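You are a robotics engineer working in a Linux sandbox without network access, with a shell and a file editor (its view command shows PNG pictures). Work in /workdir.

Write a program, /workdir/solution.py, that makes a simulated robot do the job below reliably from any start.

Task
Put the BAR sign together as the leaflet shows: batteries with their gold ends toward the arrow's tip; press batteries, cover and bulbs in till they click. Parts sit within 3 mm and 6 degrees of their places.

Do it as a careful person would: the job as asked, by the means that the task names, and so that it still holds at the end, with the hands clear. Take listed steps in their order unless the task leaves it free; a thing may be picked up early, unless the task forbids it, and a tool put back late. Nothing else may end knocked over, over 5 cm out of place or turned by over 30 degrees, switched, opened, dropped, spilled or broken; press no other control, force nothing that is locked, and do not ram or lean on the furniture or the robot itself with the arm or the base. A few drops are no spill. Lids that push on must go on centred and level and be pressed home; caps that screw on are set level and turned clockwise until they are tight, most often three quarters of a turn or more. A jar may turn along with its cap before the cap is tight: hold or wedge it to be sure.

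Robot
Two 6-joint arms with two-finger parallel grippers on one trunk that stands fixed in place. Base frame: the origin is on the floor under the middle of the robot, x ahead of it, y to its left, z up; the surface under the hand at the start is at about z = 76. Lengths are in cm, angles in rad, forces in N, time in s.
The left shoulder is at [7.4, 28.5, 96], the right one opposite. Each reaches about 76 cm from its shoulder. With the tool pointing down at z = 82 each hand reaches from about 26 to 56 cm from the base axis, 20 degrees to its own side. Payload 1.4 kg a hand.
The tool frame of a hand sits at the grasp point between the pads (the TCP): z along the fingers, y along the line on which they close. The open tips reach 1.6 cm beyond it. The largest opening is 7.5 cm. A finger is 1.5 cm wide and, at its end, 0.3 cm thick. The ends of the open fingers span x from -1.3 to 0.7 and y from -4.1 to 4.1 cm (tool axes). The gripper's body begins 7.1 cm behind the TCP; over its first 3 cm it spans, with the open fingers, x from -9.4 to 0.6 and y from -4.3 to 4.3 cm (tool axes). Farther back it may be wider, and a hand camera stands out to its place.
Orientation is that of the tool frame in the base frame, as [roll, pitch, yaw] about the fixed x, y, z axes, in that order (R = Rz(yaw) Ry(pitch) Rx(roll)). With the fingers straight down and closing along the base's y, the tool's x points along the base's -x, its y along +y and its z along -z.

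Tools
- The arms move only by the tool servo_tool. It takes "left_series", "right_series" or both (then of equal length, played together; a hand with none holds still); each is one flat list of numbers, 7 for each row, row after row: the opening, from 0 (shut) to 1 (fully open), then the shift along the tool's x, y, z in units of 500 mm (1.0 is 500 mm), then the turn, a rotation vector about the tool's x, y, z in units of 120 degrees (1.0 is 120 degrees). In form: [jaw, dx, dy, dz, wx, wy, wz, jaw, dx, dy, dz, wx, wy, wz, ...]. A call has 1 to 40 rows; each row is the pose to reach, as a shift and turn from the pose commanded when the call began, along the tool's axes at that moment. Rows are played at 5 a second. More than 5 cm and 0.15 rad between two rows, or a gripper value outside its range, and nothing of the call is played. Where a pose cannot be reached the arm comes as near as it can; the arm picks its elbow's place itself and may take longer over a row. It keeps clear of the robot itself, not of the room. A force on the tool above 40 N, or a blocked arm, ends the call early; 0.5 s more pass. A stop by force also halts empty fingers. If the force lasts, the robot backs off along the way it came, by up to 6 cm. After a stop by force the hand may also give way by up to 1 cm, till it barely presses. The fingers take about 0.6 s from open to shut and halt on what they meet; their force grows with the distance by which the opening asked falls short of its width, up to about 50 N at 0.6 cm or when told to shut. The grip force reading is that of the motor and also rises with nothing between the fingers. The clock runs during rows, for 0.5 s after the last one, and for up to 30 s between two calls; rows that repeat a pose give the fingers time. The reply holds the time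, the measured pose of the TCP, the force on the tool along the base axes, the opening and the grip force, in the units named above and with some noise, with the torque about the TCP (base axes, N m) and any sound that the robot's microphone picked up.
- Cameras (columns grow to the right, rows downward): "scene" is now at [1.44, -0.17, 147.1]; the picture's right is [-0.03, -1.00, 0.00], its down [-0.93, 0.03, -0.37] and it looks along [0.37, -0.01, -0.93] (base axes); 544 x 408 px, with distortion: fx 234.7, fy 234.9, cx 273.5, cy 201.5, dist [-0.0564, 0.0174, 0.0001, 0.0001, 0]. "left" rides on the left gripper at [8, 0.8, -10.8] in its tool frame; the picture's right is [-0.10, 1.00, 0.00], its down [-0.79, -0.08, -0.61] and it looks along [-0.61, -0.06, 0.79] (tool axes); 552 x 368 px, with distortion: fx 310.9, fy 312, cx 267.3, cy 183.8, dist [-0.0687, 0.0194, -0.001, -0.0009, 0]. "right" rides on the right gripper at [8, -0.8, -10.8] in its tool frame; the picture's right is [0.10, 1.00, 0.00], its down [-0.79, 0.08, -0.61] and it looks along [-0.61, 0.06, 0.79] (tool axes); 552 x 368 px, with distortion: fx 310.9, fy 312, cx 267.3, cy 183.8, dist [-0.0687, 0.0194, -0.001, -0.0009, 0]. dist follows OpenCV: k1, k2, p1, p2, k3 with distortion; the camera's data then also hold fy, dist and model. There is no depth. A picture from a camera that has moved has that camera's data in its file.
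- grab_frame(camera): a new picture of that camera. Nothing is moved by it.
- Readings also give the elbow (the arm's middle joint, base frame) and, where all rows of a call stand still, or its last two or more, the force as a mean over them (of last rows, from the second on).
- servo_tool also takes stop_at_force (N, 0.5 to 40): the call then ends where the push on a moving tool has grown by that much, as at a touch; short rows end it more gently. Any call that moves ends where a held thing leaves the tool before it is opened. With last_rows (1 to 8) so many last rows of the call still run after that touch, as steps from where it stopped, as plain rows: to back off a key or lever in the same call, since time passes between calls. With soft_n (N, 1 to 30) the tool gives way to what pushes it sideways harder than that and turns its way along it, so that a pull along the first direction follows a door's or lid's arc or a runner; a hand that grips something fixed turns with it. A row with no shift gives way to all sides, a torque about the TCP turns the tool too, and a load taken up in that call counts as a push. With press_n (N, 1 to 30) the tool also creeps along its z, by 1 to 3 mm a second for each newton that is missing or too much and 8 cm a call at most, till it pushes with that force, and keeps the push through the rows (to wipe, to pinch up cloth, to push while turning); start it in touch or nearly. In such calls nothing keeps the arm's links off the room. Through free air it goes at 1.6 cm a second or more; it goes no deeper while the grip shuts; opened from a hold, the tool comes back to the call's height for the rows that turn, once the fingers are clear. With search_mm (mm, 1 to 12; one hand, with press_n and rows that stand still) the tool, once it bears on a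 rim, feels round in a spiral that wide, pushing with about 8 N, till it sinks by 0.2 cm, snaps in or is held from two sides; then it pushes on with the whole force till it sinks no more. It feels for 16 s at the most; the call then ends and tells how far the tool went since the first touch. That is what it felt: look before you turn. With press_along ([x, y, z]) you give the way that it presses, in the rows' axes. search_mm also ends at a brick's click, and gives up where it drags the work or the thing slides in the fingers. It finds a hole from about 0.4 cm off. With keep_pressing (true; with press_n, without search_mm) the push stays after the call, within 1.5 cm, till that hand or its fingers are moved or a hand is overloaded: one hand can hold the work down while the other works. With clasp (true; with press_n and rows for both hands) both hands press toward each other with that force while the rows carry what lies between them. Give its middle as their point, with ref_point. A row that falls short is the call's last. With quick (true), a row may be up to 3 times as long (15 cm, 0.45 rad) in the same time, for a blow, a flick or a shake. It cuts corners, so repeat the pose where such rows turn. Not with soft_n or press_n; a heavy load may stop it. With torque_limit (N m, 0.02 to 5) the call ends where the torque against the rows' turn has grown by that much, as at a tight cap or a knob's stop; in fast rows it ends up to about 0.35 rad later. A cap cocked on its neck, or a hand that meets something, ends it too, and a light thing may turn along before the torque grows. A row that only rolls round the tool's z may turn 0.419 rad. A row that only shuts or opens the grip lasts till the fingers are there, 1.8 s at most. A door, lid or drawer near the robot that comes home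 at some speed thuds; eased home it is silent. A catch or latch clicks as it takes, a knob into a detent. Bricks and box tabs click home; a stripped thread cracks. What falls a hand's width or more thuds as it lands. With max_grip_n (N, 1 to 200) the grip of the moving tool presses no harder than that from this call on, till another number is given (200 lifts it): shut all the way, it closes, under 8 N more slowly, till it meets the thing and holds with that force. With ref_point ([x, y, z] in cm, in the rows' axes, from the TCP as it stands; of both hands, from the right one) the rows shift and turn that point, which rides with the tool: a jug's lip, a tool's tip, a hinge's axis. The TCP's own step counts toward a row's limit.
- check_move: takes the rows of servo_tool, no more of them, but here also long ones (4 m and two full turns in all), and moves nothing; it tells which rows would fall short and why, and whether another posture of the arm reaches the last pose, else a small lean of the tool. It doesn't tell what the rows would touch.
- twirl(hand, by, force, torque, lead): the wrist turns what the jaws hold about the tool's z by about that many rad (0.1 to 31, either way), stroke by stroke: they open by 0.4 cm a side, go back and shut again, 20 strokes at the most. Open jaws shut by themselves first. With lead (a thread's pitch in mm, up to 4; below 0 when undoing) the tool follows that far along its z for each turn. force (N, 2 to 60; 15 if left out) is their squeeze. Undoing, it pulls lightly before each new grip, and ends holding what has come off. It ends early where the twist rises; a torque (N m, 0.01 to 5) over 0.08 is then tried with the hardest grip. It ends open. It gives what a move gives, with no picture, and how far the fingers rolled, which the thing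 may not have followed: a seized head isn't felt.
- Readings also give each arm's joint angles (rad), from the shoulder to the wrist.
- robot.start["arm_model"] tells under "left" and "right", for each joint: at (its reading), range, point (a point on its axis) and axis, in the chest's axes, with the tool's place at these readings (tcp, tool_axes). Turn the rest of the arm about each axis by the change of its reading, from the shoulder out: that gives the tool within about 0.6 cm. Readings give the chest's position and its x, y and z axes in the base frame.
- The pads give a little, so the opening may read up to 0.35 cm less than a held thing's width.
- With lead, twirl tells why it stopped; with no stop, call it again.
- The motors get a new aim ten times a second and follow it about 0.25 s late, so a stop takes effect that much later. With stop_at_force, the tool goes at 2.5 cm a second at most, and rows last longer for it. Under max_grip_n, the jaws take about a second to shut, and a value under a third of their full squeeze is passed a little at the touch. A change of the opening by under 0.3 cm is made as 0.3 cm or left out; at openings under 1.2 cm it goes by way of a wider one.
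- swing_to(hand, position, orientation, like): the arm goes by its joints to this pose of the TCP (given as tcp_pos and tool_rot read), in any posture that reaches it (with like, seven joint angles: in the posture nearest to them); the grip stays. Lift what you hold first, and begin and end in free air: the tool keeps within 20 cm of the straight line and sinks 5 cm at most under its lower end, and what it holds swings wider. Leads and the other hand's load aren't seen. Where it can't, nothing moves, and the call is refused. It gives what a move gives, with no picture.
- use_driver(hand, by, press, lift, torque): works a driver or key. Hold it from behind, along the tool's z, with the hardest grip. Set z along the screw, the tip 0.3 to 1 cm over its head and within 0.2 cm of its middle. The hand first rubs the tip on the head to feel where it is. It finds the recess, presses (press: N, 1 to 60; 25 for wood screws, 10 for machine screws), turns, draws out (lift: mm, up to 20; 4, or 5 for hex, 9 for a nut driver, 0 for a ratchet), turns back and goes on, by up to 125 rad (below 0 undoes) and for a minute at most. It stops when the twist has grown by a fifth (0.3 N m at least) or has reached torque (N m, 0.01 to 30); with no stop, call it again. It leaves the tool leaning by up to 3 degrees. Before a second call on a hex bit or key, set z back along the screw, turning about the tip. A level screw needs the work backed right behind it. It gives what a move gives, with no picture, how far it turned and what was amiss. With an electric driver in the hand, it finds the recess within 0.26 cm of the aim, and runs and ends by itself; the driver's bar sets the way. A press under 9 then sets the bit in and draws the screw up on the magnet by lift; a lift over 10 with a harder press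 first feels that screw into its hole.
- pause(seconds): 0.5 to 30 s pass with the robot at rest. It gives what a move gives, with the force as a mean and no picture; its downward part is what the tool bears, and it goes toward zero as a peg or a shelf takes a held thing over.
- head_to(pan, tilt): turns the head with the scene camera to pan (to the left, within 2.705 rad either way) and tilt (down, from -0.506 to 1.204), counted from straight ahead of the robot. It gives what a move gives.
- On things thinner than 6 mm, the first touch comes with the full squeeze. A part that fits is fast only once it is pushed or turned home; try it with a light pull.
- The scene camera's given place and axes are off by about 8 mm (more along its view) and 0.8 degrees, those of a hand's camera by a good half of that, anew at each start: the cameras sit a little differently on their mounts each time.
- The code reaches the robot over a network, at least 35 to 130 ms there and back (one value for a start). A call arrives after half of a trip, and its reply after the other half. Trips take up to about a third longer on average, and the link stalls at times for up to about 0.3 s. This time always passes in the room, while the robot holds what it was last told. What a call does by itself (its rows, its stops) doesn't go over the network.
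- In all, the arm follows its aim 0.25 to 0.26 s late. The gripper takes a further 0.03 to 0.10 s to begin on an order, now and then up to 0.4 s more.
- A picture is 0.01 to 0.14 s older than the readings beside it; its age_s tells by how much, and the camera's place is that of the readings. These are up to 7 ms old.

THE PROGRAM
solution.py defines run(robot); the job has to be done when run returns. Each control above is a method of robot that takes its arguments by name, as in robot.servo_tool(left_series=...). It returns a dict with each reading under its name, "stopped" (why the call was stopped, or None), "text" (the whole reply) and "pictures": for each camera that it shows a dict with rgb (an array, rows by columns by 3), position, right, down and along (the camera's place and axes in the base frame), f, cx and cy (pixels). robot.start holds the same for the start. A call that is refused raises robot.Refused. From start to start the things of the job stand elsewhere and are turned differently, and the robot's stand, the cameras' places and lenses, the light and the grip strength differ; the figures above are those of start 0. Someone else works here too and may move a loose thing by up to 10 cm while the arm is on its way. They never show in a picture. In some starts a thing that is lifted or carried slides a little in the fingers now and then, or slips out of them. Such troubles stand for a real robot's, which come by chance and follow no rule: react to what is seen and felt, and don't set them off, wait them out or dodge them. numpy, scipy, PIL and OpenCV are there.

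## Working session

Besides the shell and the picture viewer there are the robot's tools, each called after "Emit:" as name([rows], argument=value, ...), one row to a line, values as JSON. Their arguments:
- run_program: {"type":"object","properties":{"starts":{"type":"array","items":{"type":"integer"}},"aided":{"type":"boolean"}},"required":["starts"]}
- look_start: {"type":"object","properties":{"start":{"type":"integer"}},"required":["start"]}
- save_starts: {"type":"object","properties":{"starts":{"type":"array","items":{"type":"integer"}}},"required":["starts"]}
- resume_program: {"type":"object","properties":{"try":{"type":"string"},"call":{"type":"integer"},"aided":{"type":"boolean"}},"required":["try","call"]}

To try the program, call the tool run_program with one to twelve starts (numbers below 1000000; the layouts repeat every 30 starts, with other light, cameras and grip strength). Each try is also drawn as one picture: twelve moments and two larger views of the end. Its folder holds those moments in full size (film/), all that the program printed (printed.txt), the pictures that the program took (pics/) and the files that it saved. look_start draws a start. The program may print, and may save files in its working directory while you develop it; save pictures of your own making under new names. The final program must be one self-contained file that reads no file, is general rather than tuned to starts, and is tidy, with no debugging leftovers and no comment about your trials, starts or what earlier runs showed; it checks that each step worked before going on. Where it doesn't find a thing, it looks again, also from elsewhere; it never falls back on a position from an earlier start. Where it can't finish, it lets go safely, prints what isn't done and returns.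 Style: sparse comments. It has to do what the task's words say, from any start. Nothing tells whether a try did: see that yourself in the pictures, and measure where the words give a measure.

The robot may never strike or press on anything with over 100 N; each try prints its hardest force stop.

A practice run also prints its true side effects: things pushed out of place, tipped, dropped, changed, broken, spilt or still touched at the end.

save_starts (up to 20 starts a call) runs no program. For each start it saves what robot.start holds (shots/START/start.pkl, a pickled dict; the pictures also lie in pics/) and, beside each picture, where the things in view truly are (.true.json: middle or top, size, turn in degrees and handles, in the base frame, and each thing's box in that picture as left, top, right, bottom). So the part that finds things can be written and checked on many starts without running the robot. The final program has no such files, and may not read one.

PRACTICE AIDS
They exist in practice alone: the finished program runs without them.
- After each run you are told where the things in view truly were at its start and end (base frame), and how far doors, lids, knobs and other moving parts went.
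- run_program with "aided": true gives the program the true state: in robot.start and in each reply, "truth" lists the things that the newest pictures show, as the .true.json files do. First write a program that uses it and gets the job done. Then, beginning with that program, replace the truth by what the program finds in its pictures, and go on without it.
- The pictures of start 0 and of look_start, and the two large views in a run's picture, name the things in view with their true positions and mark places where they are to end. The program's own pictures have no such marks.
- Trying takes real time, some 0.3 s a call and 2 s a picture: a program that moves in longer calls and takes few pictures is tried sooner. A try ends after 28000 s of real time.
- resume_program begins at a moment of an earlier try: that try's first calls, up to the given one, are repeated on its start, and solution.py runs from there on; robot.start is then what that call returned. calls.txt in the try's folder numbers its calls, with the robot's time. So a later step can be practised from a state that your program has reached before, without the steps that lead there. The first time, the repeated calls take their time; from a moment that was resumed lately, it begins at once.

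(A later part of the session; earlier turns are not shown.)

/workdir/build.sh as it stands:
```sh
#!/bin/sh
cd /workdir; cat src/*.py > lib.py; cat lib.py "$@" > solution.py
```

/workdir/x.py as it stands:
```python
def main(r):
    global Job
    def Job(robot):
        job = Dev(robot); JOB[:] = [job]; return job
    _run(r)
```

View /workdir/v/s168.png

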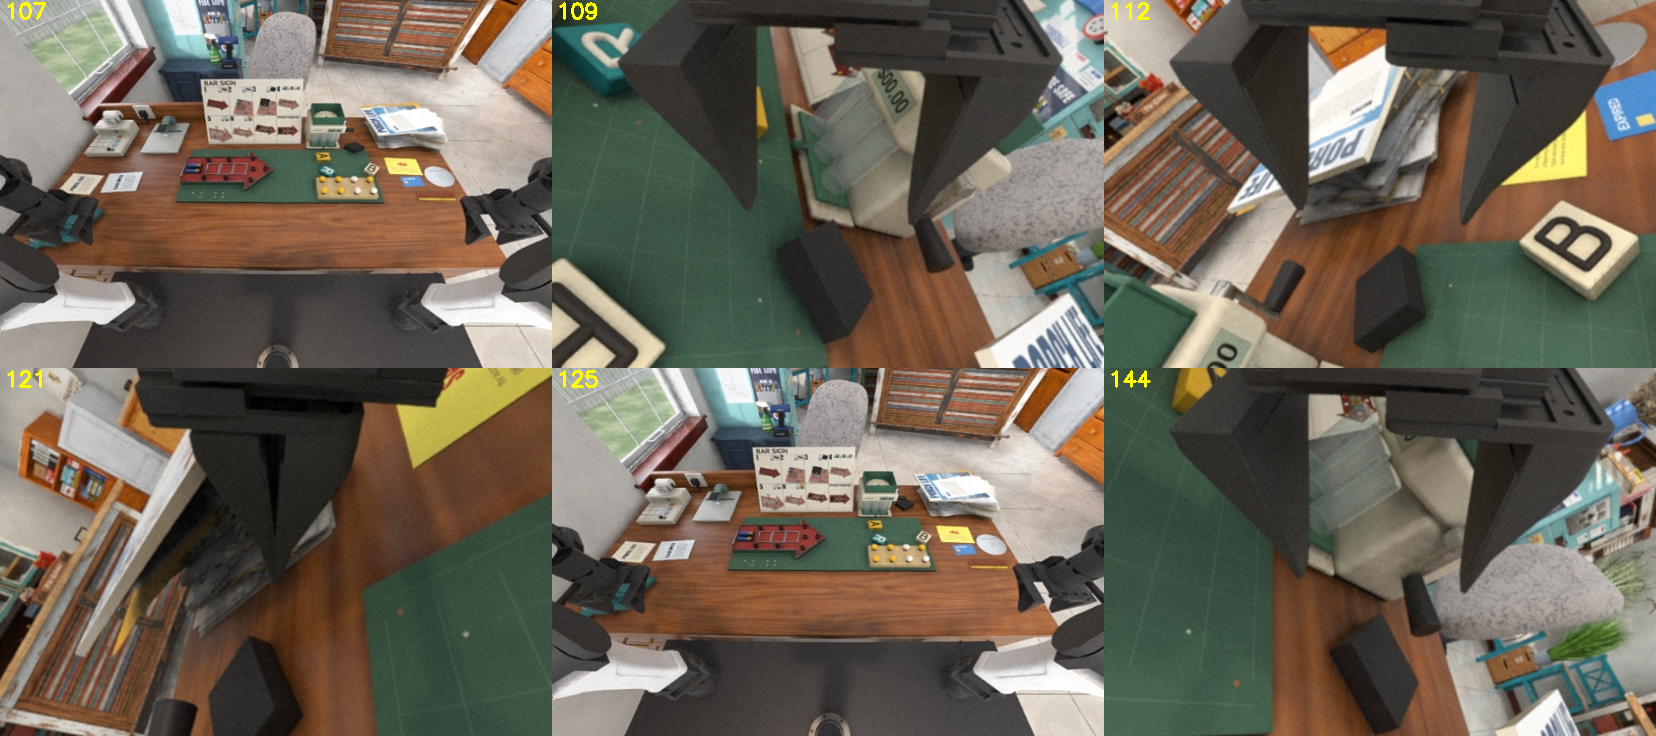

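```bash
cd /workdir && ./build.sh dev.py x.py && sed -n 1,125p src/e_arm.py
```

```text
# ---------------------------------------------------------------- arms

JOINTS = [0, 1, 3, 4, 5, 6]
# Learnt for each arm: six joint offsets, the sag of three joints, the base's shift, the first joint's play.
ERROR_SPREAD = np.array([0.04] * 6 + [0.012] * 3 + [1.5] * 3 + [0.002])
PLAY = np.array([0.0022, 0.0005, 0.0005, 0.0005, 0.001, 0.0005])
TRAIL = np.array([0.0024, 0.006, 0.004, 0.004, 0.0034, 0.0032])
STIFFNESS = np.array([6000, 7500, 6500, 1100, 1000, 1000])


class Arm:
    def __init__(self, robot, side):
        self.robot, self.side, self.partner = robot, side, None
        start, model = robot.start, robot.start['arm_model'][side]
        chest = pose(start['chest position'], rot(rotvec(np.array(start['chest axes']).T)))
        self.zero, self.limits = np.array(model['at'])[JOINTS], np.array(model['range'])[JOINTS]
        self.points = apply(chest, np.array(model['point'])[JOINTS])
        self.axes = unit(np.array(model['axis'])[JOINTS] @ chest[:3, :3].T)
        self.tool_at_zero = chest @ pose(model['tcp'], rot(rotvec(np.array(model['tool_axes']).T)))
        self.base = self.points[0]
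        upper, fore = unit(np.diff(self.points[1:4], axis=0))
        self.limits[2, 0] = self.zero[2] - bend(upper, fore)
        self.outward = np.sign(self.base[1])
        self.forget()
        self.way = np.zeros(6)
        self.heard, self.load = '', np.zeros((0, 3))
        self.note(start)
        self.command, self.aim, self.astray = self.read, self.q, False
        self.opening, self.measured = self.width, False
        self.mount = inv(self.read) @ Picture(start['pictures'][side]).place

    def forget(self):
        self.errors, self.sightings = np.zeros(len(ERROR_SPREAD)), []

    def note(self, reply):
        turn = Rotation.from_euler('xyz', reply[self.side + '_tool_rot']).as_matrix()
        self.read = pose(reply[self.side + '_tcp_pos'], turn)
        self.q = self.inverse(self.read[None], np.array(reply[self.side + '_joint angles'])[JOINTS], False)[0][0]
        self.width = reply[self.side + '_width']
        self.force = np.array(reply[self.side + '_contact_force'])

    @property
    def clicked(self):
        return 'snap' in self.heard

    def chain(self, q):
        """Tool poses, joint points and joint axes for rows of joint angles."""
        T, points, axes = np.tile(np.eye(4), (len(q), 1, 1)), [], []
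        for point, axis, angle in zip(self.points, self.axes, (q - self.zero).T):
            points.append(T[:, :3, :3] @ point + T[:, :3, 3])
            axes.append(T[:, :3, :3] @ axis)
            link = np.tile(np.eye(4), (len(q), 1, 1))
            link[:, :3, :3] = Rotation.from_rotvec(np.outer(angle, axis)).as_matrix()
            link[:, :3, 3] = point - link[:, :3, :3] @ point
            T = T @ link
        return T @ self.tool_at_zero, np.stack(points, 1), np.stack(axes, 1)

    def true_chain(self, q, errors):
        T, points, axes = self.chain(q)
        true = q + errors[:6]
        levers = np.cross(axes[:, 1:4], T[:, None, :3, 3] - points[:, 1:4])[..., 2]
        true[:, 1:4] += errors[6:9] * levers / 40
        T, points, axes = self.chain(true)
        return pose(errors[9:12]) @ T, points + errors[9:12], axes

    def inverse(self, goals, q=None, true=True):
        """Joint angles for tool poses, and how far each set stays inside the joints' ranges."""
        if q is None:
            q = np.tile([0, 0.7, 1.3, 0.8, np.pi / 2, 0], (len(goals), 1))
            for joint, now, wanted in ((0, lambda T: T[:, :3, 3] - self.base, goals[:, :3, 3] - self.base),
                                       (5, lambda T: T[:, :3, 1], goals[:, :3, 1])):
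                T, _, axes = self.chain(q)
                turn = np.arctan2(wanted[:, 1], wanted[:, 0]) - np.arctan2(now(T)[:, 1], now(T)[:, 0])
                q[:, joint] += turn * np.sign(axes[:, joint, 2])
        q = np.broadcast_to(q, (len(goals), 6)).copy()
        busy, miss = np.arange(len(goals)), np.ones(len(goals))
        for _ in range(25):
            T, points, axes = self.true_chain(q[busy], self.errors) if true else self.chain(q[busy])
            turn = rotvec(goals[busy, :3, :3] @ T[:, :3, :3].transpose(0, 2, 1))
            e = np.c_[(goals[busy, :3, 3] - T[:, :3, 3]) / 30, turn]
            Jt = np.concatenate([np.cross(axes, T[:, None, :3, 3] - points) / 30, axes], 2)
            step = np.linalg.solve(Jt @ Jt.transpose(0, 2, 1) + 1e-5 * np.eye(6), Jt @ e[..., None])[..., 0]
            q[busy] += step / np.maximum(1, np.abs(step).max(1) / 0.4)[:, None]
            miss[busy] = np.abs(e).max(1)
            busy = busy[miss[busy] > 5e-5]
            if not len(busy):
                break
        q[:, [0, 5]] = (q[:, [0, 5]] + np.pi) % (2 * np.pi) - np.pi
        margin = np.minimum(q - self.limits[:, 0], self.limits[:, 1] - q)
        margin[:, 2] *= np.abs(margin[:, 2])  # a nearly straight elbow leaves little reach to spare
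        return q, np.where(miss < 1e-3, margin.min(1), -1)

    def first_reached(self, goals, margin=0.25):
        reached = self.inverse(np.array(goals))[1] > margin
        return goals[reached.argmax()] if reached.any() else None

    def predicted(self, q, way, errors):
        play = PLAY + np.eye(6)[0] * errors[12]
        return self.true_chain(np.atleast_2d(q - play * way), errors)[0]

    @property
    def tool(self):
        """Where the tool truly is, as far as is known."""
        return self.predicted(self.q, self.way, self.errors)[0]

    def learn(self, tool, info):
        """Refits the arm's errors with one more sighting of the tool's true pose."""
        floor = np.diag(np.square([0.0015] * 3 + [0.05] * 3))
        weight = np.linalg.cholesky(np.linalg.inv(np.linalg.inv(info + 1e-3 * np.eye(6)) + floor)).T
        self.sightings.append((self.q, self.way, tool, weight))
        q, way, seen, weights = (np.array(column) for column in zip(*self.sightings))

        def miss(errors):
            D = inv(seen) @ self.predicted(q, way, errors)
            return (weights @ np.c_[rotvec(D[:, :3, :3]), D[:, :3, 3]][..., None])[..., 0]

        prior = np.diag(1 / ERROR_SPREAD ** 2)
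        for _ in range(3):
            r = miss(self.errors)
            J = np.array([(miss(self.errors + e) - r).ravel() for e in np.eye(len(prior)) * 1e-5]).T / 1e-5
            weighted = J.T * np.repeat(1 / (1 + (r ** 2).sum(1) / 40), 6)
            self.errors = self.errors - np.linalg.solve(weighted @ J + prior, weighted @ r.ravel() + prior @ self.errors)

    def play(self, poses, opening=None):
        """Sends commanded poses to the robot and tells whether all of them were played."""
```

Emit:
run_program(starts=[166], aided=true)

```text
start 166: the program ran to its end; ended at 876 s after 495 calls; force stops 1, the hardest at 40 N; side effects: none; picture: runs/078_start166/film.png
truly, at the start (base frame, cm): cream letter tile middle [63.0, -22.8, 78.2], turned -90.0 degrees; yellow letter tile middle [64.6, -13.8, 78.2], turned -126.0 degrees; teal letter tile middle [62.4, -31.4, 78.2], turned -124.0 degrees; yellow globe bulb middle [48.9, -16.5, 79.9], turned -90.0 degrees; yellow globe bulb middle [54.7, -16.5, 79.9], turned -90.0 degrees; white globe bulb middle [48.9, -28.5, 79.9], turned -90.0 degrees; white globe bulb middle [54.7, -28.5, 79.9], turned -90.0 degrees; yellow globe bulb middle [54.7, -22.5, 79.9], turned -90.0 degrees; yellow globe bulb middle [54.7, -34.5, 79.9], turned -90.0 degrees; white globe bulb middle [48.9, -34.5, 79.9], turned -90.0 degrees; yellow globe bulb middle [48.9, -22.5, 79.9], turned -90.0 degrees; battery middle [38.9, 24.3, 76.7], turned 162.0 degrees; battery middle [41.3, 30.3, 76.7], turned -100.0 degrees; battery cover middle [74.2, -36.8, 78.1], turned -178.0 degrees; blunt pencil middle [47.5, -60.1, 76.4], turned -91.0 degrees; blunt pencil middle [49.7, -60.1, 76.4], turned -90.0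 degrees
truly, at the end (base frame, cm): cream letter tile middle [61.0, 25.9, 80.0], turned -90.0 degrees; yellow letter tile middle [61.0, 20.5, 80.0], turned -90.0 degrees; teal letter tile middle [61.0, 15.1, 80.0], turned -90.0 degrees; yellow globe bulb middle [48.9, -16.5, 79.9], turned -90.0 degrees; yellow globe bulb middle [54.7, -16.5, 79.9], turned -90.0 degrees; white globe bulb middle [66.0, 20.0, 81.2], turned -53.0 degrees; white globe bulb middle [61.9, -29.7, 78.3], turned -101.0 degrees; yellow globe bulb middle [54.7, -22.5, 79.9], turned -90.0 degrees; yellow globe bulb middle [54.7, -34.5, 79.9], turned -90.0 degrees; white globe bulb middle [58.2, -40.6, 77.1], turned 148.0 degrees; yellow globe bulb middle [48.9, -22.5, 79.9], turned -90.0 degrees; battery cover middle [61.0, 33.4, 80.1], turned -90.0 degrees; teal t-shirt middle [34.1, 73.9, 79.1], its own corners (two of the hem, then the upper outer ends) [[30.9, 72.8, 76.9], [33.5, 72.2, 76.1], [39.9, 65.3, 76.1], [31.4, 83.9, 76.2]], the middle of its top edge [38.4, 75.6, 76.2], 21% lying open; blunt pencil middle [47.5, -60.1, 76.4], turned -91.0 degrees; blunt pencil middle [49.7, -60.1, 76.4], turned -90.0 degrees; top right desk drawer middle [35.5, -52.0, 59.5], slid to 0.0 (shut 0.0, open 29.7)
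truly, parts that move: coin tube rack slides from 0 (shut) to 40 (open) mm: -0 at the start, -0 to -0 on the way, -0 at the end; coin sorter crank turns from 0 (shut) to 360 (open) degrees: -0 at the start, -0 to -0 on the way, -0 at the end; top right desk drawer slides from 0 (shut) to 297 (open) mm: 0 at the start, 0 to 0 on the way, 0 at the end
```

```bash
cd /workdir && grep -n "ADVANCE" runs/078_start166/out.txt | head -12; awk '/ADVANCE white/{f=1} f' runs/078_start166/out.txt | cut -c1-190 | head -70; sed -n 175,270p src/e_arm.py
```

```text
10:36 ADVANCE battery [-13.27   1.49] t 60 real 63
22:61 ADVANCE battery [-13.27  -1.49] t 99 real 122
35:91 ADVANCE cover [-13.27   0.  ] t 145 real 220
45:109 ADVANCE cover [-13.27   0.  ] t 182 real 270
53:114 ADVANCE cover [-13.27   0.  ] t 201 real 290
64:136 ADVANCE tile B [-5.8  0. ] t 236 real 351
75:158 ADVANCE tile B [-5.8  0. ] t 274 real 401
88:189 ADVANCE tile A [-0.41  0.  ] t 317 real 472
97:206 ADVANCE tile A [-0.41  0.  ] t 349 real 514
107:227 ADVANCE tile R [4.99 0.  ] t 384 real 563
115:242 ADVANCE tile R [4.99 0.  ] t 416 real 603
125:263 ADVANCE white bulb [0. 5.] t 451 real 653
263 ADVANCE white bulb [0. 5.] t 451 real 653
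266  spot white bulb 52/1.00 [ 50.29 -27.92  81.03] y-93 t0 T[48.9, -28.5, 79.9] y-90 t0
266  plan white bulb 12.8 right tilt 10 span 2.5 direct False
268  spot white bulb 52/1.00 [ 50.18 -27.8   81.2 ] y-1 t0 T[48.9, -28.5, 79.9] y-90 t0
269   landed [-0.09  0.04 -0.06]
Trying again: the white bulb was missed.
272  REVIEW
274 board [61.47 -0.36 77.2 ] y-90 t0 sign [61.97 20.41 77.2 ] y-90 t0
274 AUDIT [0.4  0.4  0.87 0.9  0.88 0.87]
274 ADVANCE white bulb [0. 5.] t 474 real 680
276  spot white bulb 52/1.00 [ 50.23 -27.83  81.23] y-8 t0 T[49.0, -28.4, 79.9] y-101 t0
276  plan white bulb 12.6 right tilt 10 span 2.5 direct False
278  spot white bulb 52/1.00 [ 49.99 -28.5   81.2 ] y1 t1 T[49.0, -28.4, 79.9] y-101 t0
279   landed [ 0.1  -0.07  0.07]
282   held nofit d[0. 0. 0.] [0. 0. 0.] w1.89 at [-0.17  0.    0.67]
282  set down 
284   held nofit d[0. 0. 0.] [0. 0. 0.] w1.85 at [-0.17  0.    0.67]
290  spot white bulb 54/0.87 [34.75 -7.69 79.28] y-7 t1 T[33.5, -9.0, 78.0] y-97 t0
290 ADVANCE white bulb [0. 5.] t 502 real 718
290  plan white bulb 5.5 left tilt 35 span 2.5 direct True
293  spot white bulb 64/0.91 [34.13 -8.4  79.49] y-0 t1 T[33.5, -9.0, 78.0] y-97 t0
294   landed [-0.04 -0.07  0.1 ]
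297   held 50/0.96 d[0.02 0.   0.03] [ 0.6 -1.6 -0.4] w2.37 at [-0.09  0.    0.68]
299   obs [-0.33  0.45  3.57] [-0.1 -0.4  0.2] sign 336/0.94 held 51/0.98 d[-0.01  0.    0.06] [ 0.3 -0.7 -0.2] w2.33 T[65.8, 20.5, 84.7] y-52 t1
301   obs [-0.09  0.23  2.08] [-0.2  0.1  0.2] sign 341/0.90 held 23/1.00 d[ 0.02  0.   -0.03] [0. 0. 0.] w2.29 T[66.0, 20.3, 83.2] y-52 t2
304   obs [-0.07  0.01  0.18] [ 0.3  0.2 -0.2] sign 339/0.81 held 24/1.00 d[-0.01 -0.01  0.01] [0. 0. 0.] w2.33 T[66.1, 20.1, 81.3] y-53 t2
    306 servo l 6  [65.03 20.08 81.96] F [ 0.5  1.2 17. ] w 2.33  snap
306   pressed True
311 ADVANCE white bulb [10.2  0. ] t 541 real 779
314  spot white bulb 52/1.00 [ 50.29 -33.96  81.04] y-98 t0 T[48.9, -34.5, 79.9] y-90 t0
314  plan white bulb 10.8 right tilt 10 span 2.5 direct False
316  spot white bulb 52/1.00 [ 50.09 -33.97  81.17] y0 t0 T[48.9, -34.5, 79.9] y-90 t0
317   landed [-0.08 -0.2  -0.14]
Trying again: the white bulb was missed.
320  REVIEW
322 board [61.47 -0.36 77.2 ] y-90 t0 sign [61.97 20.39 77.2 ] y-90 t0
322 AUDIT [0.4  0.4  0.88 0.89 0.87 0.88 0.96]
322 ADVANCE white bulb [10.2  0. ] t 564 real 807
324  spot white bulb 52/1.00 [ 50.21 -33.85  81.31] y-14 t0 T[49.0, -34.4, 79.9] y-100 t0
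324  plan white bulb 10.7 right tilt 10 span 2.5 direct False
326  spot white bulb 53/0.98 [ 50.91 -33.7   81.31] y-6 t1 T[49.0, -34.4, 79.9] y-100 t0
327   landed [-0.04 -0.01 -0.07]
Trying again: the white bulb was missed.
330  REVIEW
332 board [61.47 -0.36 77.2 ] y-90 t0 sign [61.98 20.39 77.2 ] y-90 t0
332 AUDIT [0.4  0.4  0.87 0.89 0.87 0.88 0.96]
332 ADVANCE white bulb [10.2  0. ] t 582 real 830
334  spot white bulb 52/1.00 [ 50.27 -34.06  81.04] y-106 t1 T[49.0, -34.6, 79.9] y-82 t0
334  plan white bulb 10.8 right tilt 10 span 2.5 direct False
336  spot white bulb 52/1.00 [ 49.92 -34.77  81.07] y-96 t1 T[49.0, -34.6, 79.9] y-82 t0
337   landed [ 0.15 -0.1   0.07]
    338 servo r 4  [ 48.4  -35.36  83.64] F [-0.8  0.4 -0.3] w 0.0 stopped in row 1 (right hand): the force on the tool passed its limit at 40 N (the readings are from after the stop) [reset
Trying again: the white bulb was missed.
342  REVIEW
344 board [61.47 -0.36 77.2 ] y-90 t0 sign [61.97 20.39 77.2 ] y-90 t0
344 AUDIT [0.4  0.4  0.87 0.89 0.87 0.88 0.96]
344 ADVANCE white bulb [10.2  0. ] t 602 real 850
346  spot white bulb 52/1.00 [ 50.15 -33.83  81.27] y10 t0 T[49.0, -34.4, 79.9] y-86 t0
346  plan white bulb 10.7 right tilt 10 span 2.5 direct False
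348  spot white bulb 47/0.96 [ 51.76 -33.81  81.28] y-0 t2 T[49.0, -34.4, 79.9] y-86 t0
350  spot white bulb 54/1.00 [ 51.65 -33.76  81.3 ] y-0 t2 T[49.0, -34.4, 79.9] y-86 t0
351   landed [ 0.01 -0.07  0.1 ]
Trying again: the white bulb was missed.
354  REVIEW
356 board [61.47 -0.36 77.2 ] y-90 t0 sign [61.98 20.39 77.2 ] y-90 t0
356 AUDIT [0.4  0.4  0.88 0.89 0.87 0.88 0.96]
356 ADVANCE white bulb [10.2  0. ] t 626 real 876
358  spot white bulb 50/1.00 [ 50.08 -34.05  81.22] y0 t0 T[48.9, -34.6, 79.9] y-77 t0
358  plan white bulb 10.7 right tilt 10 span 2.5 direct False
360  spot white bulb 52/1.00 [ 49.99 -35.4   81.12] y0 t1 T[48.9, -34.6, 79.9] y-77 t0

    def straight(self, *goals, step=2.5, opening=None):
        """Moves the tool along straight lines, and waits where the way turns back so as not to cut the corner."""
        self.regain()
        tools, before = [], np.zeros(3)
        for start, goal in zip((self.tool,) + goals, goals):
            d, shift = between(start, goal), goal[:3, 3] - start[:3, 3]
            n = int(max(norm(d[3:]) / step, norm(d[:3]) / 0.09)) + 1
            tools += [start] * 3 * int(shift @ before < 0) + [start @ motion(d * (i + 1) / n) for i in range(n)]
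            before = shift
        path, margin = self.inverse(np.array(tools), self.q)
        if margin.min() < 0:
            raise Trouble('a pose is out of reach')
        self.follow(path, opening)

    def rise(self, height):
        """Goes straight up, or at full stretch as nearly so as it can."""
        inward = unit((self.base - self.tool[:3, 3]) * (1, 1, 0))
        goals = [shifted(self.tool, height * Z + back * inward) for back in (0, 0.15, 0.3, 0.6, 1, 2)]
        self.straight(goals[(self.inverse(np.array(goals))[1] > 0.01).argmax()])

    def gaps(self, tools, boxes, width):
        """How clear of the boxes the hand and the points of its load stay at each pose."""
        balls = np.vstack([hand_points(width), np.c_[self.load, np.zeros(len(self.load))]])
        P = balls[:, :3] @ tools[:, :3, :3].transpose(0, 2, 1) + tools[:, None, :3, 3]
        return (clearance(P, boxes) - balls[:, 3]).min(1)

    def travel(self, goal, boxes, opening=FULL):
        """Goes to a pose in free air, arching over whatever is in the way."""
        self.regain()
        end, margin = self.inverse(goal[None])
        if margin[0] < 0:
            raise Trouble('a pose is out of reach')
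        tools = self.true_chain(np.linspace(self.q, end[0], 9), self.errors)[0]
        length = norm(np.diff(tools[:, :3, 3], axis=0)).sum() + 15 * norm(between(tools[0], goal)[:3])
        share = np.linspace(0, 1, int(length / 3) + 3)
        plain = self.q + np.outer(share, end[0] - self.q)
        tools = self.true_chain(plain, self.errors)[0]
        inward = unit((self.base - tools[:, :3, 3]) * (1, 1, 0))
        ramp = np.minimum(share, 1 - share) * length
        opening = self.opening if len(self.load) else opening
        best = None
        for up, back in ((0, 0), (2, 0), (3, 3), (5, 1), (6, 6), (9, 3), (10, 10), (14, 8), (16, 16)):
            arch = tools.copy()
            arch[:, :3, 3] += (up * Z + back * inward) * np.tanh(1.2 * ramp / (up + 1))[:, None]
            path, margin = self.inverse(arch, plain)
            gaps = self.gaps(arch, boxes, max(self.width, opening))
            needed = np.minimum(1.8, np.minimum(gaps[0] + 0.2 * share * length, gaps[-1] + 0.2 * (1 - share) * length))
            short = (needed - gaps).max()
            if margin[1:].min() >= 0 and (best is None or short < best[0]):
                best = short, path
                if short < 0.05:
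                    break
        if best is None or best[0] > 1.2:
            raise Trouble('no clear way')
        self.follow(best[1][1:], opening)

    def grip(self, opening):
        self.regain()
        self.play([self.command] * 4, opening)

    def regain(self):
        """After a stop the commanded pose is unknown; an absolute move in free air settles it again."""
        if self.astray:
            angles = Rotation.from_matrix(self.read[:3, :3]).as_euler('xyz')
            goal, q = self.read, self.q
            try:
                self.note(self.robot.swing_to(hand=self.side, position=goal[:3, 3].tolist(), orientation=angles.tolist(),
                                              like=np.insert(q, 2, 0).tolist()))
            except self.robot.Refused:
                return
            self.command, self.aim, self.astray = goal, q, False

    def picture(self, mask=True):
        reply = self.robot.grab_frame(camera=self.side)
        self.heard += reply.get('heard') or ''
        pic = Picture(reply['pictures'][self.side])
        pic.place = self.tool @ self.mount
        for piece in hand_outlines(self.width) if mask else []:
            pic.cover(apply(inv(self.mount), piece))
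        return pic

    def measure_mount(self):
        """Finds how the camera sits on the hand from the outlines of its open fingers."""
        pic = self.picture(mask=False)
        fit = Fit(pic, self.tool, lambda eye: finger_edges(self.width), [0.004] * 3 + [0.4] * 3,
                  [24, 18, 12, 8, 5, 3, 2], pivot=pic.place)
        if fit.share > 0.7:
            self.mount, self.measured = inv(fit.pose) @ pic.place, True
            self.forget()
```

```bash
cd /workdir && cat src/c_hand.py && sed -n 1,110p src/f_room.py && grep -n "class Fit" -A95 src/b_pictures.py
```

```text
# ---------------------------------------------------------------- the hand (tool frame)

FINGER_Z = np.array([-4.5, -3.5, -2.5, -1.5, -0.5, 0.5, 1.5])
FINGER_FRONT = [0.72, 0.74, 0.71, 0.83, 0.65, 0.73, 0.70]
FINGER_BACK = [-4.6, -3.93, -3.3, -2.67, -2.07, -1.35, -0.4]
FINGER_THICK = [2.07, 1.63, 1.26, 0.70, 0.64, 0.40, 0.24]
TIP = 1.6
FULL = 7.5
PADS = np.array([(x, 0, z) for x in (-0.3, 0.7) for z in (-1, 0, 0.8, TIP)])


def finger_edges(width):
    edges = []
    for s in (-1, 1):
        outer = np.c_[FINGER_FRONT, s * (width / 2 + np.array(FINGER_THICK)), FINGER_Z]
        inner = np.c_[FINGER_BACK, np.full(7, s * width / 2), FINGER_Z][1:]
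        edges += [line('finger', a, b, s * Y, 0.25) for a, b in zip(outer, outer[1:])]
        edges += [line('finger', a, b, -s * Y, 0.35) for a, b in zip(inner, inner[1:])]
    return edges


def hand_outlines(width):
    """Convex pieces that cover the hand in its own camera's picture."""
    pieces = [np.array(list(itertools.product((-4, 0.8), (-7, 7), (-8, -6))), float)]
    sections = [(TIP, -0.32, 0.26), (0.5, -1.35, 0.44), (-1.4, -2.65, 0.8), (-4.5, -4.7, 2.15), (-6.3, -6.5, 2.9)]
    for s, pair in itertools.product((-1, 1), zip(sections, sections[1:])):
        pieces.append(np.array([(x, s * (width / 2 + t), z) for z, back, thick in pair
                                for x in (back, 0.76) for t in (0, thick)]))
    return pieces


def hand_points(width):
    """Balls (x, y, z, radius) that cover the fingers, the gripper's body and the camera."""
    balls = []
    for z in (TIP, 1.3, 0.95, 0.55, 0.1, -0.4, -1, -1.7, -2.5, -3.4, -4.3, -5.3, -6.3):
        back = np.interp(z, [-6.3, -1.4, 0.5, TIP], [-6.5, -2.65, -1.35, -0.32])
        thick = np.interp(z, [-6.3, -4.5, -1.4, 0.5, TIP], [2.9, 2.15, 0.8, 0.44, 0.26])
        for x in np.linspace(back, 0.74, 4 if z == TIP else 2):
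            balls += [(x, s * (width / 2 + t), z, 0) for s in (-1, 1) for t in (0, thick)]
    balls += itertools.product(np.linspace(-8.6, -0.2, 5), np.linspace(-3.5, 3.5, 4), [-7.9], [1.1])
    balls += itertools.product((-7.4, -1.4), (-2.5, 2.5), (-11, -15), [2.6])
    balls += [(8.5, y, -11.45, 1.75) for y in (-0.85, 0.85)] + [(6, 0, -12.5, 1.75), (3, 0, -12.5, 1.75)]
    return np.array(balls, float)


def hand_turn(azimuth, tilt, roll=0.0):
    """The tool's axes with its fingers leaning from straight down toward a compass direction."""
    return rot(Z * azimuth) @ rot(-Y * tilt) @ DOWN @ rot(Z * roll)


# ---------------------------------------------------------------- what is where

# Views for learning an arm's errors: the thing, a place in its frame, and the hand's azimuth, least tilt and roll.
VIEWS = {
    'left': [('sign', (0, -6, 14), -10, 20, 0), ('sign', (-9, -4, 9), 0, 25, 0), ('sign', (9, -5, 10), -20, 25, 0),
             ('sign', (-13, -4, 8), 0, 20, 80), ('sign', (-4, -13, 10), 0, 10, -30), ('sign', (14, -13, 10), 10, 15, 0)],
    'right': [('sign', (15, -7, 14), 35, 22, 0), ('sign', (10, -11, 11), 50, 20, 0), ('sign', (17, -5, 8), 35, 28, 0),
              ('sign', (18, -14, 10), 40, 10, 30), ('board', (20, -10, 17), 0, 10, 0), ('board', (27, -4, 15), -5, 12, 0)],
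}
TABLE_TOP = block((15, -120, TABLE - 10), (130, 120, TABLE))
TRUNK, SHOULDERS = block((-15, -11, 60), (16.5, 11, 125)), block((-15, -38, 60), (16.5, 38, 88))
TILTS = [rot(rot(Z * way * np.pi / 4) @ X * angle * DEG) for way in range(8) for angle in (8, 16, 24, 32)]


class Room:
    """Both arms, and what is known of the things on the table."""

    def __init__(self, robot):
        self.robot = robot
        left, right = self.arms = [Arm(robot, 'left'), Arm(robot, 'right')]
        left.partner, right.partner = right, left
        self.parts = [Battery(), Battery(), Cover(), Tile('B', 'cream'), Tile('A', 'yellow'), Tile('R', 'teal')]
        self.parts += [Bulb(colour) for colour, places in SOCKETS.items() for _ in places]
        self.board, self.sign, self.eye = Board(), Sign(self.parts), None

    @property
    def loose(self):
        return [part for part in self.parts if not part.fitted]

    def solids(self, *skipped):
        things = [thing for thing in [self.board, self.sign] + self.parts if thing.pose is not None and thing not in skipped]
        solids = [box for thing in things for box in carried(thing.pose, thing.solid)]
        if self.sign in things and not self.sign.sure:
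            solids += carried(self.board.pose, [self.board.sign_room])
        return solids

    def boxes(self, *skipped):
        """All that a hand has to keep clear of."""
        backdrop = [] if self.board.pose is None else carried(self.board.pose, self.board.backdrop)
        return [TABLE_TOP, TRUNK, SHOULDERS] + backdrop + self.solids(*skipped)

    def screens(self, *skipped):
        """All that can hide an edge from a camera."""
        things = [thing for thing in [self.board, self.sign] + self.loose if thing.pose is not None and thing not in skipped]
        return [box for thing in things for box in carried(thing.pose, thing.screen)]

    def ground(self, *skipped):
        """A function that gives the height of the topmost surface under points."""
        def cell(P):
            return np.clip(np.round((P[..., :2] + (0, 100)) * 5), 0, 999).astype(np.int32)

        heights = np.full((1000, 1000), TABLE, np.float32)
        for C in sorted((apply(B, corners(half)) for B, half in self.solids(*skipped)), key=lambda C: C[:, 2].max()):
            cv2.fillConvexPoly(heights, cv2.convexHull(cell(C)), C[:, 2].max())
        return lambda P: heights[tuple(np.moveaxis(cell(P), -1, 0)[::-1])]

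    def park(self, arm):
        home = pose((20, 48 * arm.outward, TABLE + 23), DOWN)
        if norm(arm.tool[:3, 3] - home[:3, 3]) > 4:
            arm.travel(home, self.boxes())

    def use(self, arm):
        for other in self.arms:
            if other is not arm:
                self.park(other)

    def scene(self):
        """A picture from the head, with the arms out of the way."""
        self.use(None)
        pic = Picture(self.robot.grab_frame(camera='scene')['pictures']['scene'])
        if self.eye is not None:
            pic.place = self.eye
        return pic

    def find_board(self):
        """The board, level and at its known height, fixes the head camera's place."""
        top = TABLE + BOARD_HEIGHT
        places = grid(np.arange(40, 80, 1.5), np.arange(-35, 35, 1.5), np.arange(-110, -69, 4) * DEG)
        poses = np.array([level((x, y, top), yaw) for x, y, yaw in places])
        for pan, tilt in ((0, 0.95), (0, 1.1), (0.3, 0.9), (-0.3, 0.9)):
            self.robot.head_to(pan=pan, tilt=tilt)
            pic = self.scene()
            fit = best_fit((Fit(pic, guess, self.board.edges, [0.014] * 3 + [1.2] * 3, [5, 4, 3, 2], pivot=pic.place)
                            for _, guess in search(pic, self.board, poses, (0, 0, 0.03, 1, 1, 0), 2)), 0.45, 60)
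            if fit:
                self.board.pose = flat(fit.pose, top)
                self.eye = pic.place = self.board.pose @ inv(fit.pose) @ pic.place
                return pic
        raise Trouble('the board is not in sight')

    def find_sign(self, pic):
        sign = self.sign
        places = grid(np.arange(-36, 20, 1.5), np.arange(-15, 13, 1.5), np.arange(-40, 41, 5) * DEG)
        poses = np.array([self.board.pose @ level((x, y, 0), yaw) for x, y, yaw in places])
        fit = best_fit((Fit(pic, guess, sign.edges, (0.002, 0.002, 0.05, 1, 1, 0.05), [3, 2, 2, 1.5], own=sign.screen)
                        for _, guess in search(pic, sign, poses, (0, 0, 0.05, 1, 1, 0), 2)), 0.45, 90)
        if not fit:
            raise Trouble('the sign is not in sight')
        self.move_sign(fit.pose)

    def move_sign(self, seen):
        self.sign.pose, self.sign.sure = flat(seen, TABLE + BOARD_HEIGHT), True
        for part in self.parts:
            if part.fitted:
                part.pose = self.sign.pose @ part.seat

    def fit_target(self, target, arm, pic, rough=False):
        """Fits the sign or the board in a hand's picture. With rough, the arm may be far from where it is thought to be."""
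        starts = [None]
        if rough:
275:class Fit:
276-    """Aligns a model's edges with a picture.
277-
278-    guess is the model's pose in the world, edges a function of the eye in the model's frame, and
279-    spread tells how far the guess may be off, as a motion of the frame pivot (given in the world).
280-    Edges can be hidden by boxes in the world and by own ones, given in the model's frame.
281-    A seventh unknown is the number of pixels by which blur and glare swell a coloured outline.
282-    """
283-
284-    def __init__(self, pic, guess, edges, spread, reaches, boxes=(), pivot=None, start=None, own=()):
285-        pivot = pose(guess[:3, 3]) if pivot is None else pivot
286-        before, after = inv(pic.place) @ pivot, inv(pivot) @ guess
287-        prior = np.diag(1 / np.square([*spread, SWELL]))
288-        d = np.zeros(7) if start is None else np.r_[between(pivot, start @ inv(after)), 0]
289-        info, self.count, self.share, self.score = np.zeros((7, 7)), 0, 0.0, 0.0
290-        for reach in reaches:
291-            T = before @ motion(d[:6]) @ after
292-            screens = carried(inv(pic.place @ T), boxes)
293-            P, uv, normal, outline, seen = find_edges(pic, T, edges(inv(T)[:3, 3]), reach, screens, own)
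294-            if len(P) < 6:
295-                self.count, self.share = 0, 0.0
296-                break
297-
298-            def miss(d):
299-                return ((pic.project(apply(before @ motion(d[:6]) @ after, P)) - uv) * normal).sum(1) + d[6] * outline
300-
301-            noise = max(0.35, reach / 5)
302-            for _ in range(4):
303-                r = miss(d)
304-                J = np.array([miss(d + e) - r for e in np.eye(7) * 1e-5]).T / 1e-5
305-                weighted = J.T / (noise ** 2 + r ** 2) / 3
306-                info = weighted @ J
307-                d = d - np.linalg.solve(info + prior, weighted @ r + prior @ d)
308-            self.count = int((np.abs(miss(d)) < 0.8).sum())
309-            self.share, self.score = self.count / seen, 2 * self.count - seen - d @ prior @ d
310-        self.pose = pivot @ motion(d[:6]) @ after
311-        self.info = info[:6, :6] - np.outer(info[6, :6], info[6, :6]) / (info + prior)[6, 6]
312-
313-
314-def best_fit(fits, least, count, enough=2):
315-    """The best of the fits that match a share and a count of their edge points. A share of enough ends the trying."""
316-    good = []
317-    for fit in fits:
318-        if fit.count >= count and fit.share > least:
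319-            good.append(fit)
320-            if fit.share > enough:
321-                break
322-    return max(good, key=lambda fit: fit.score, default=None)
323-
324-
```

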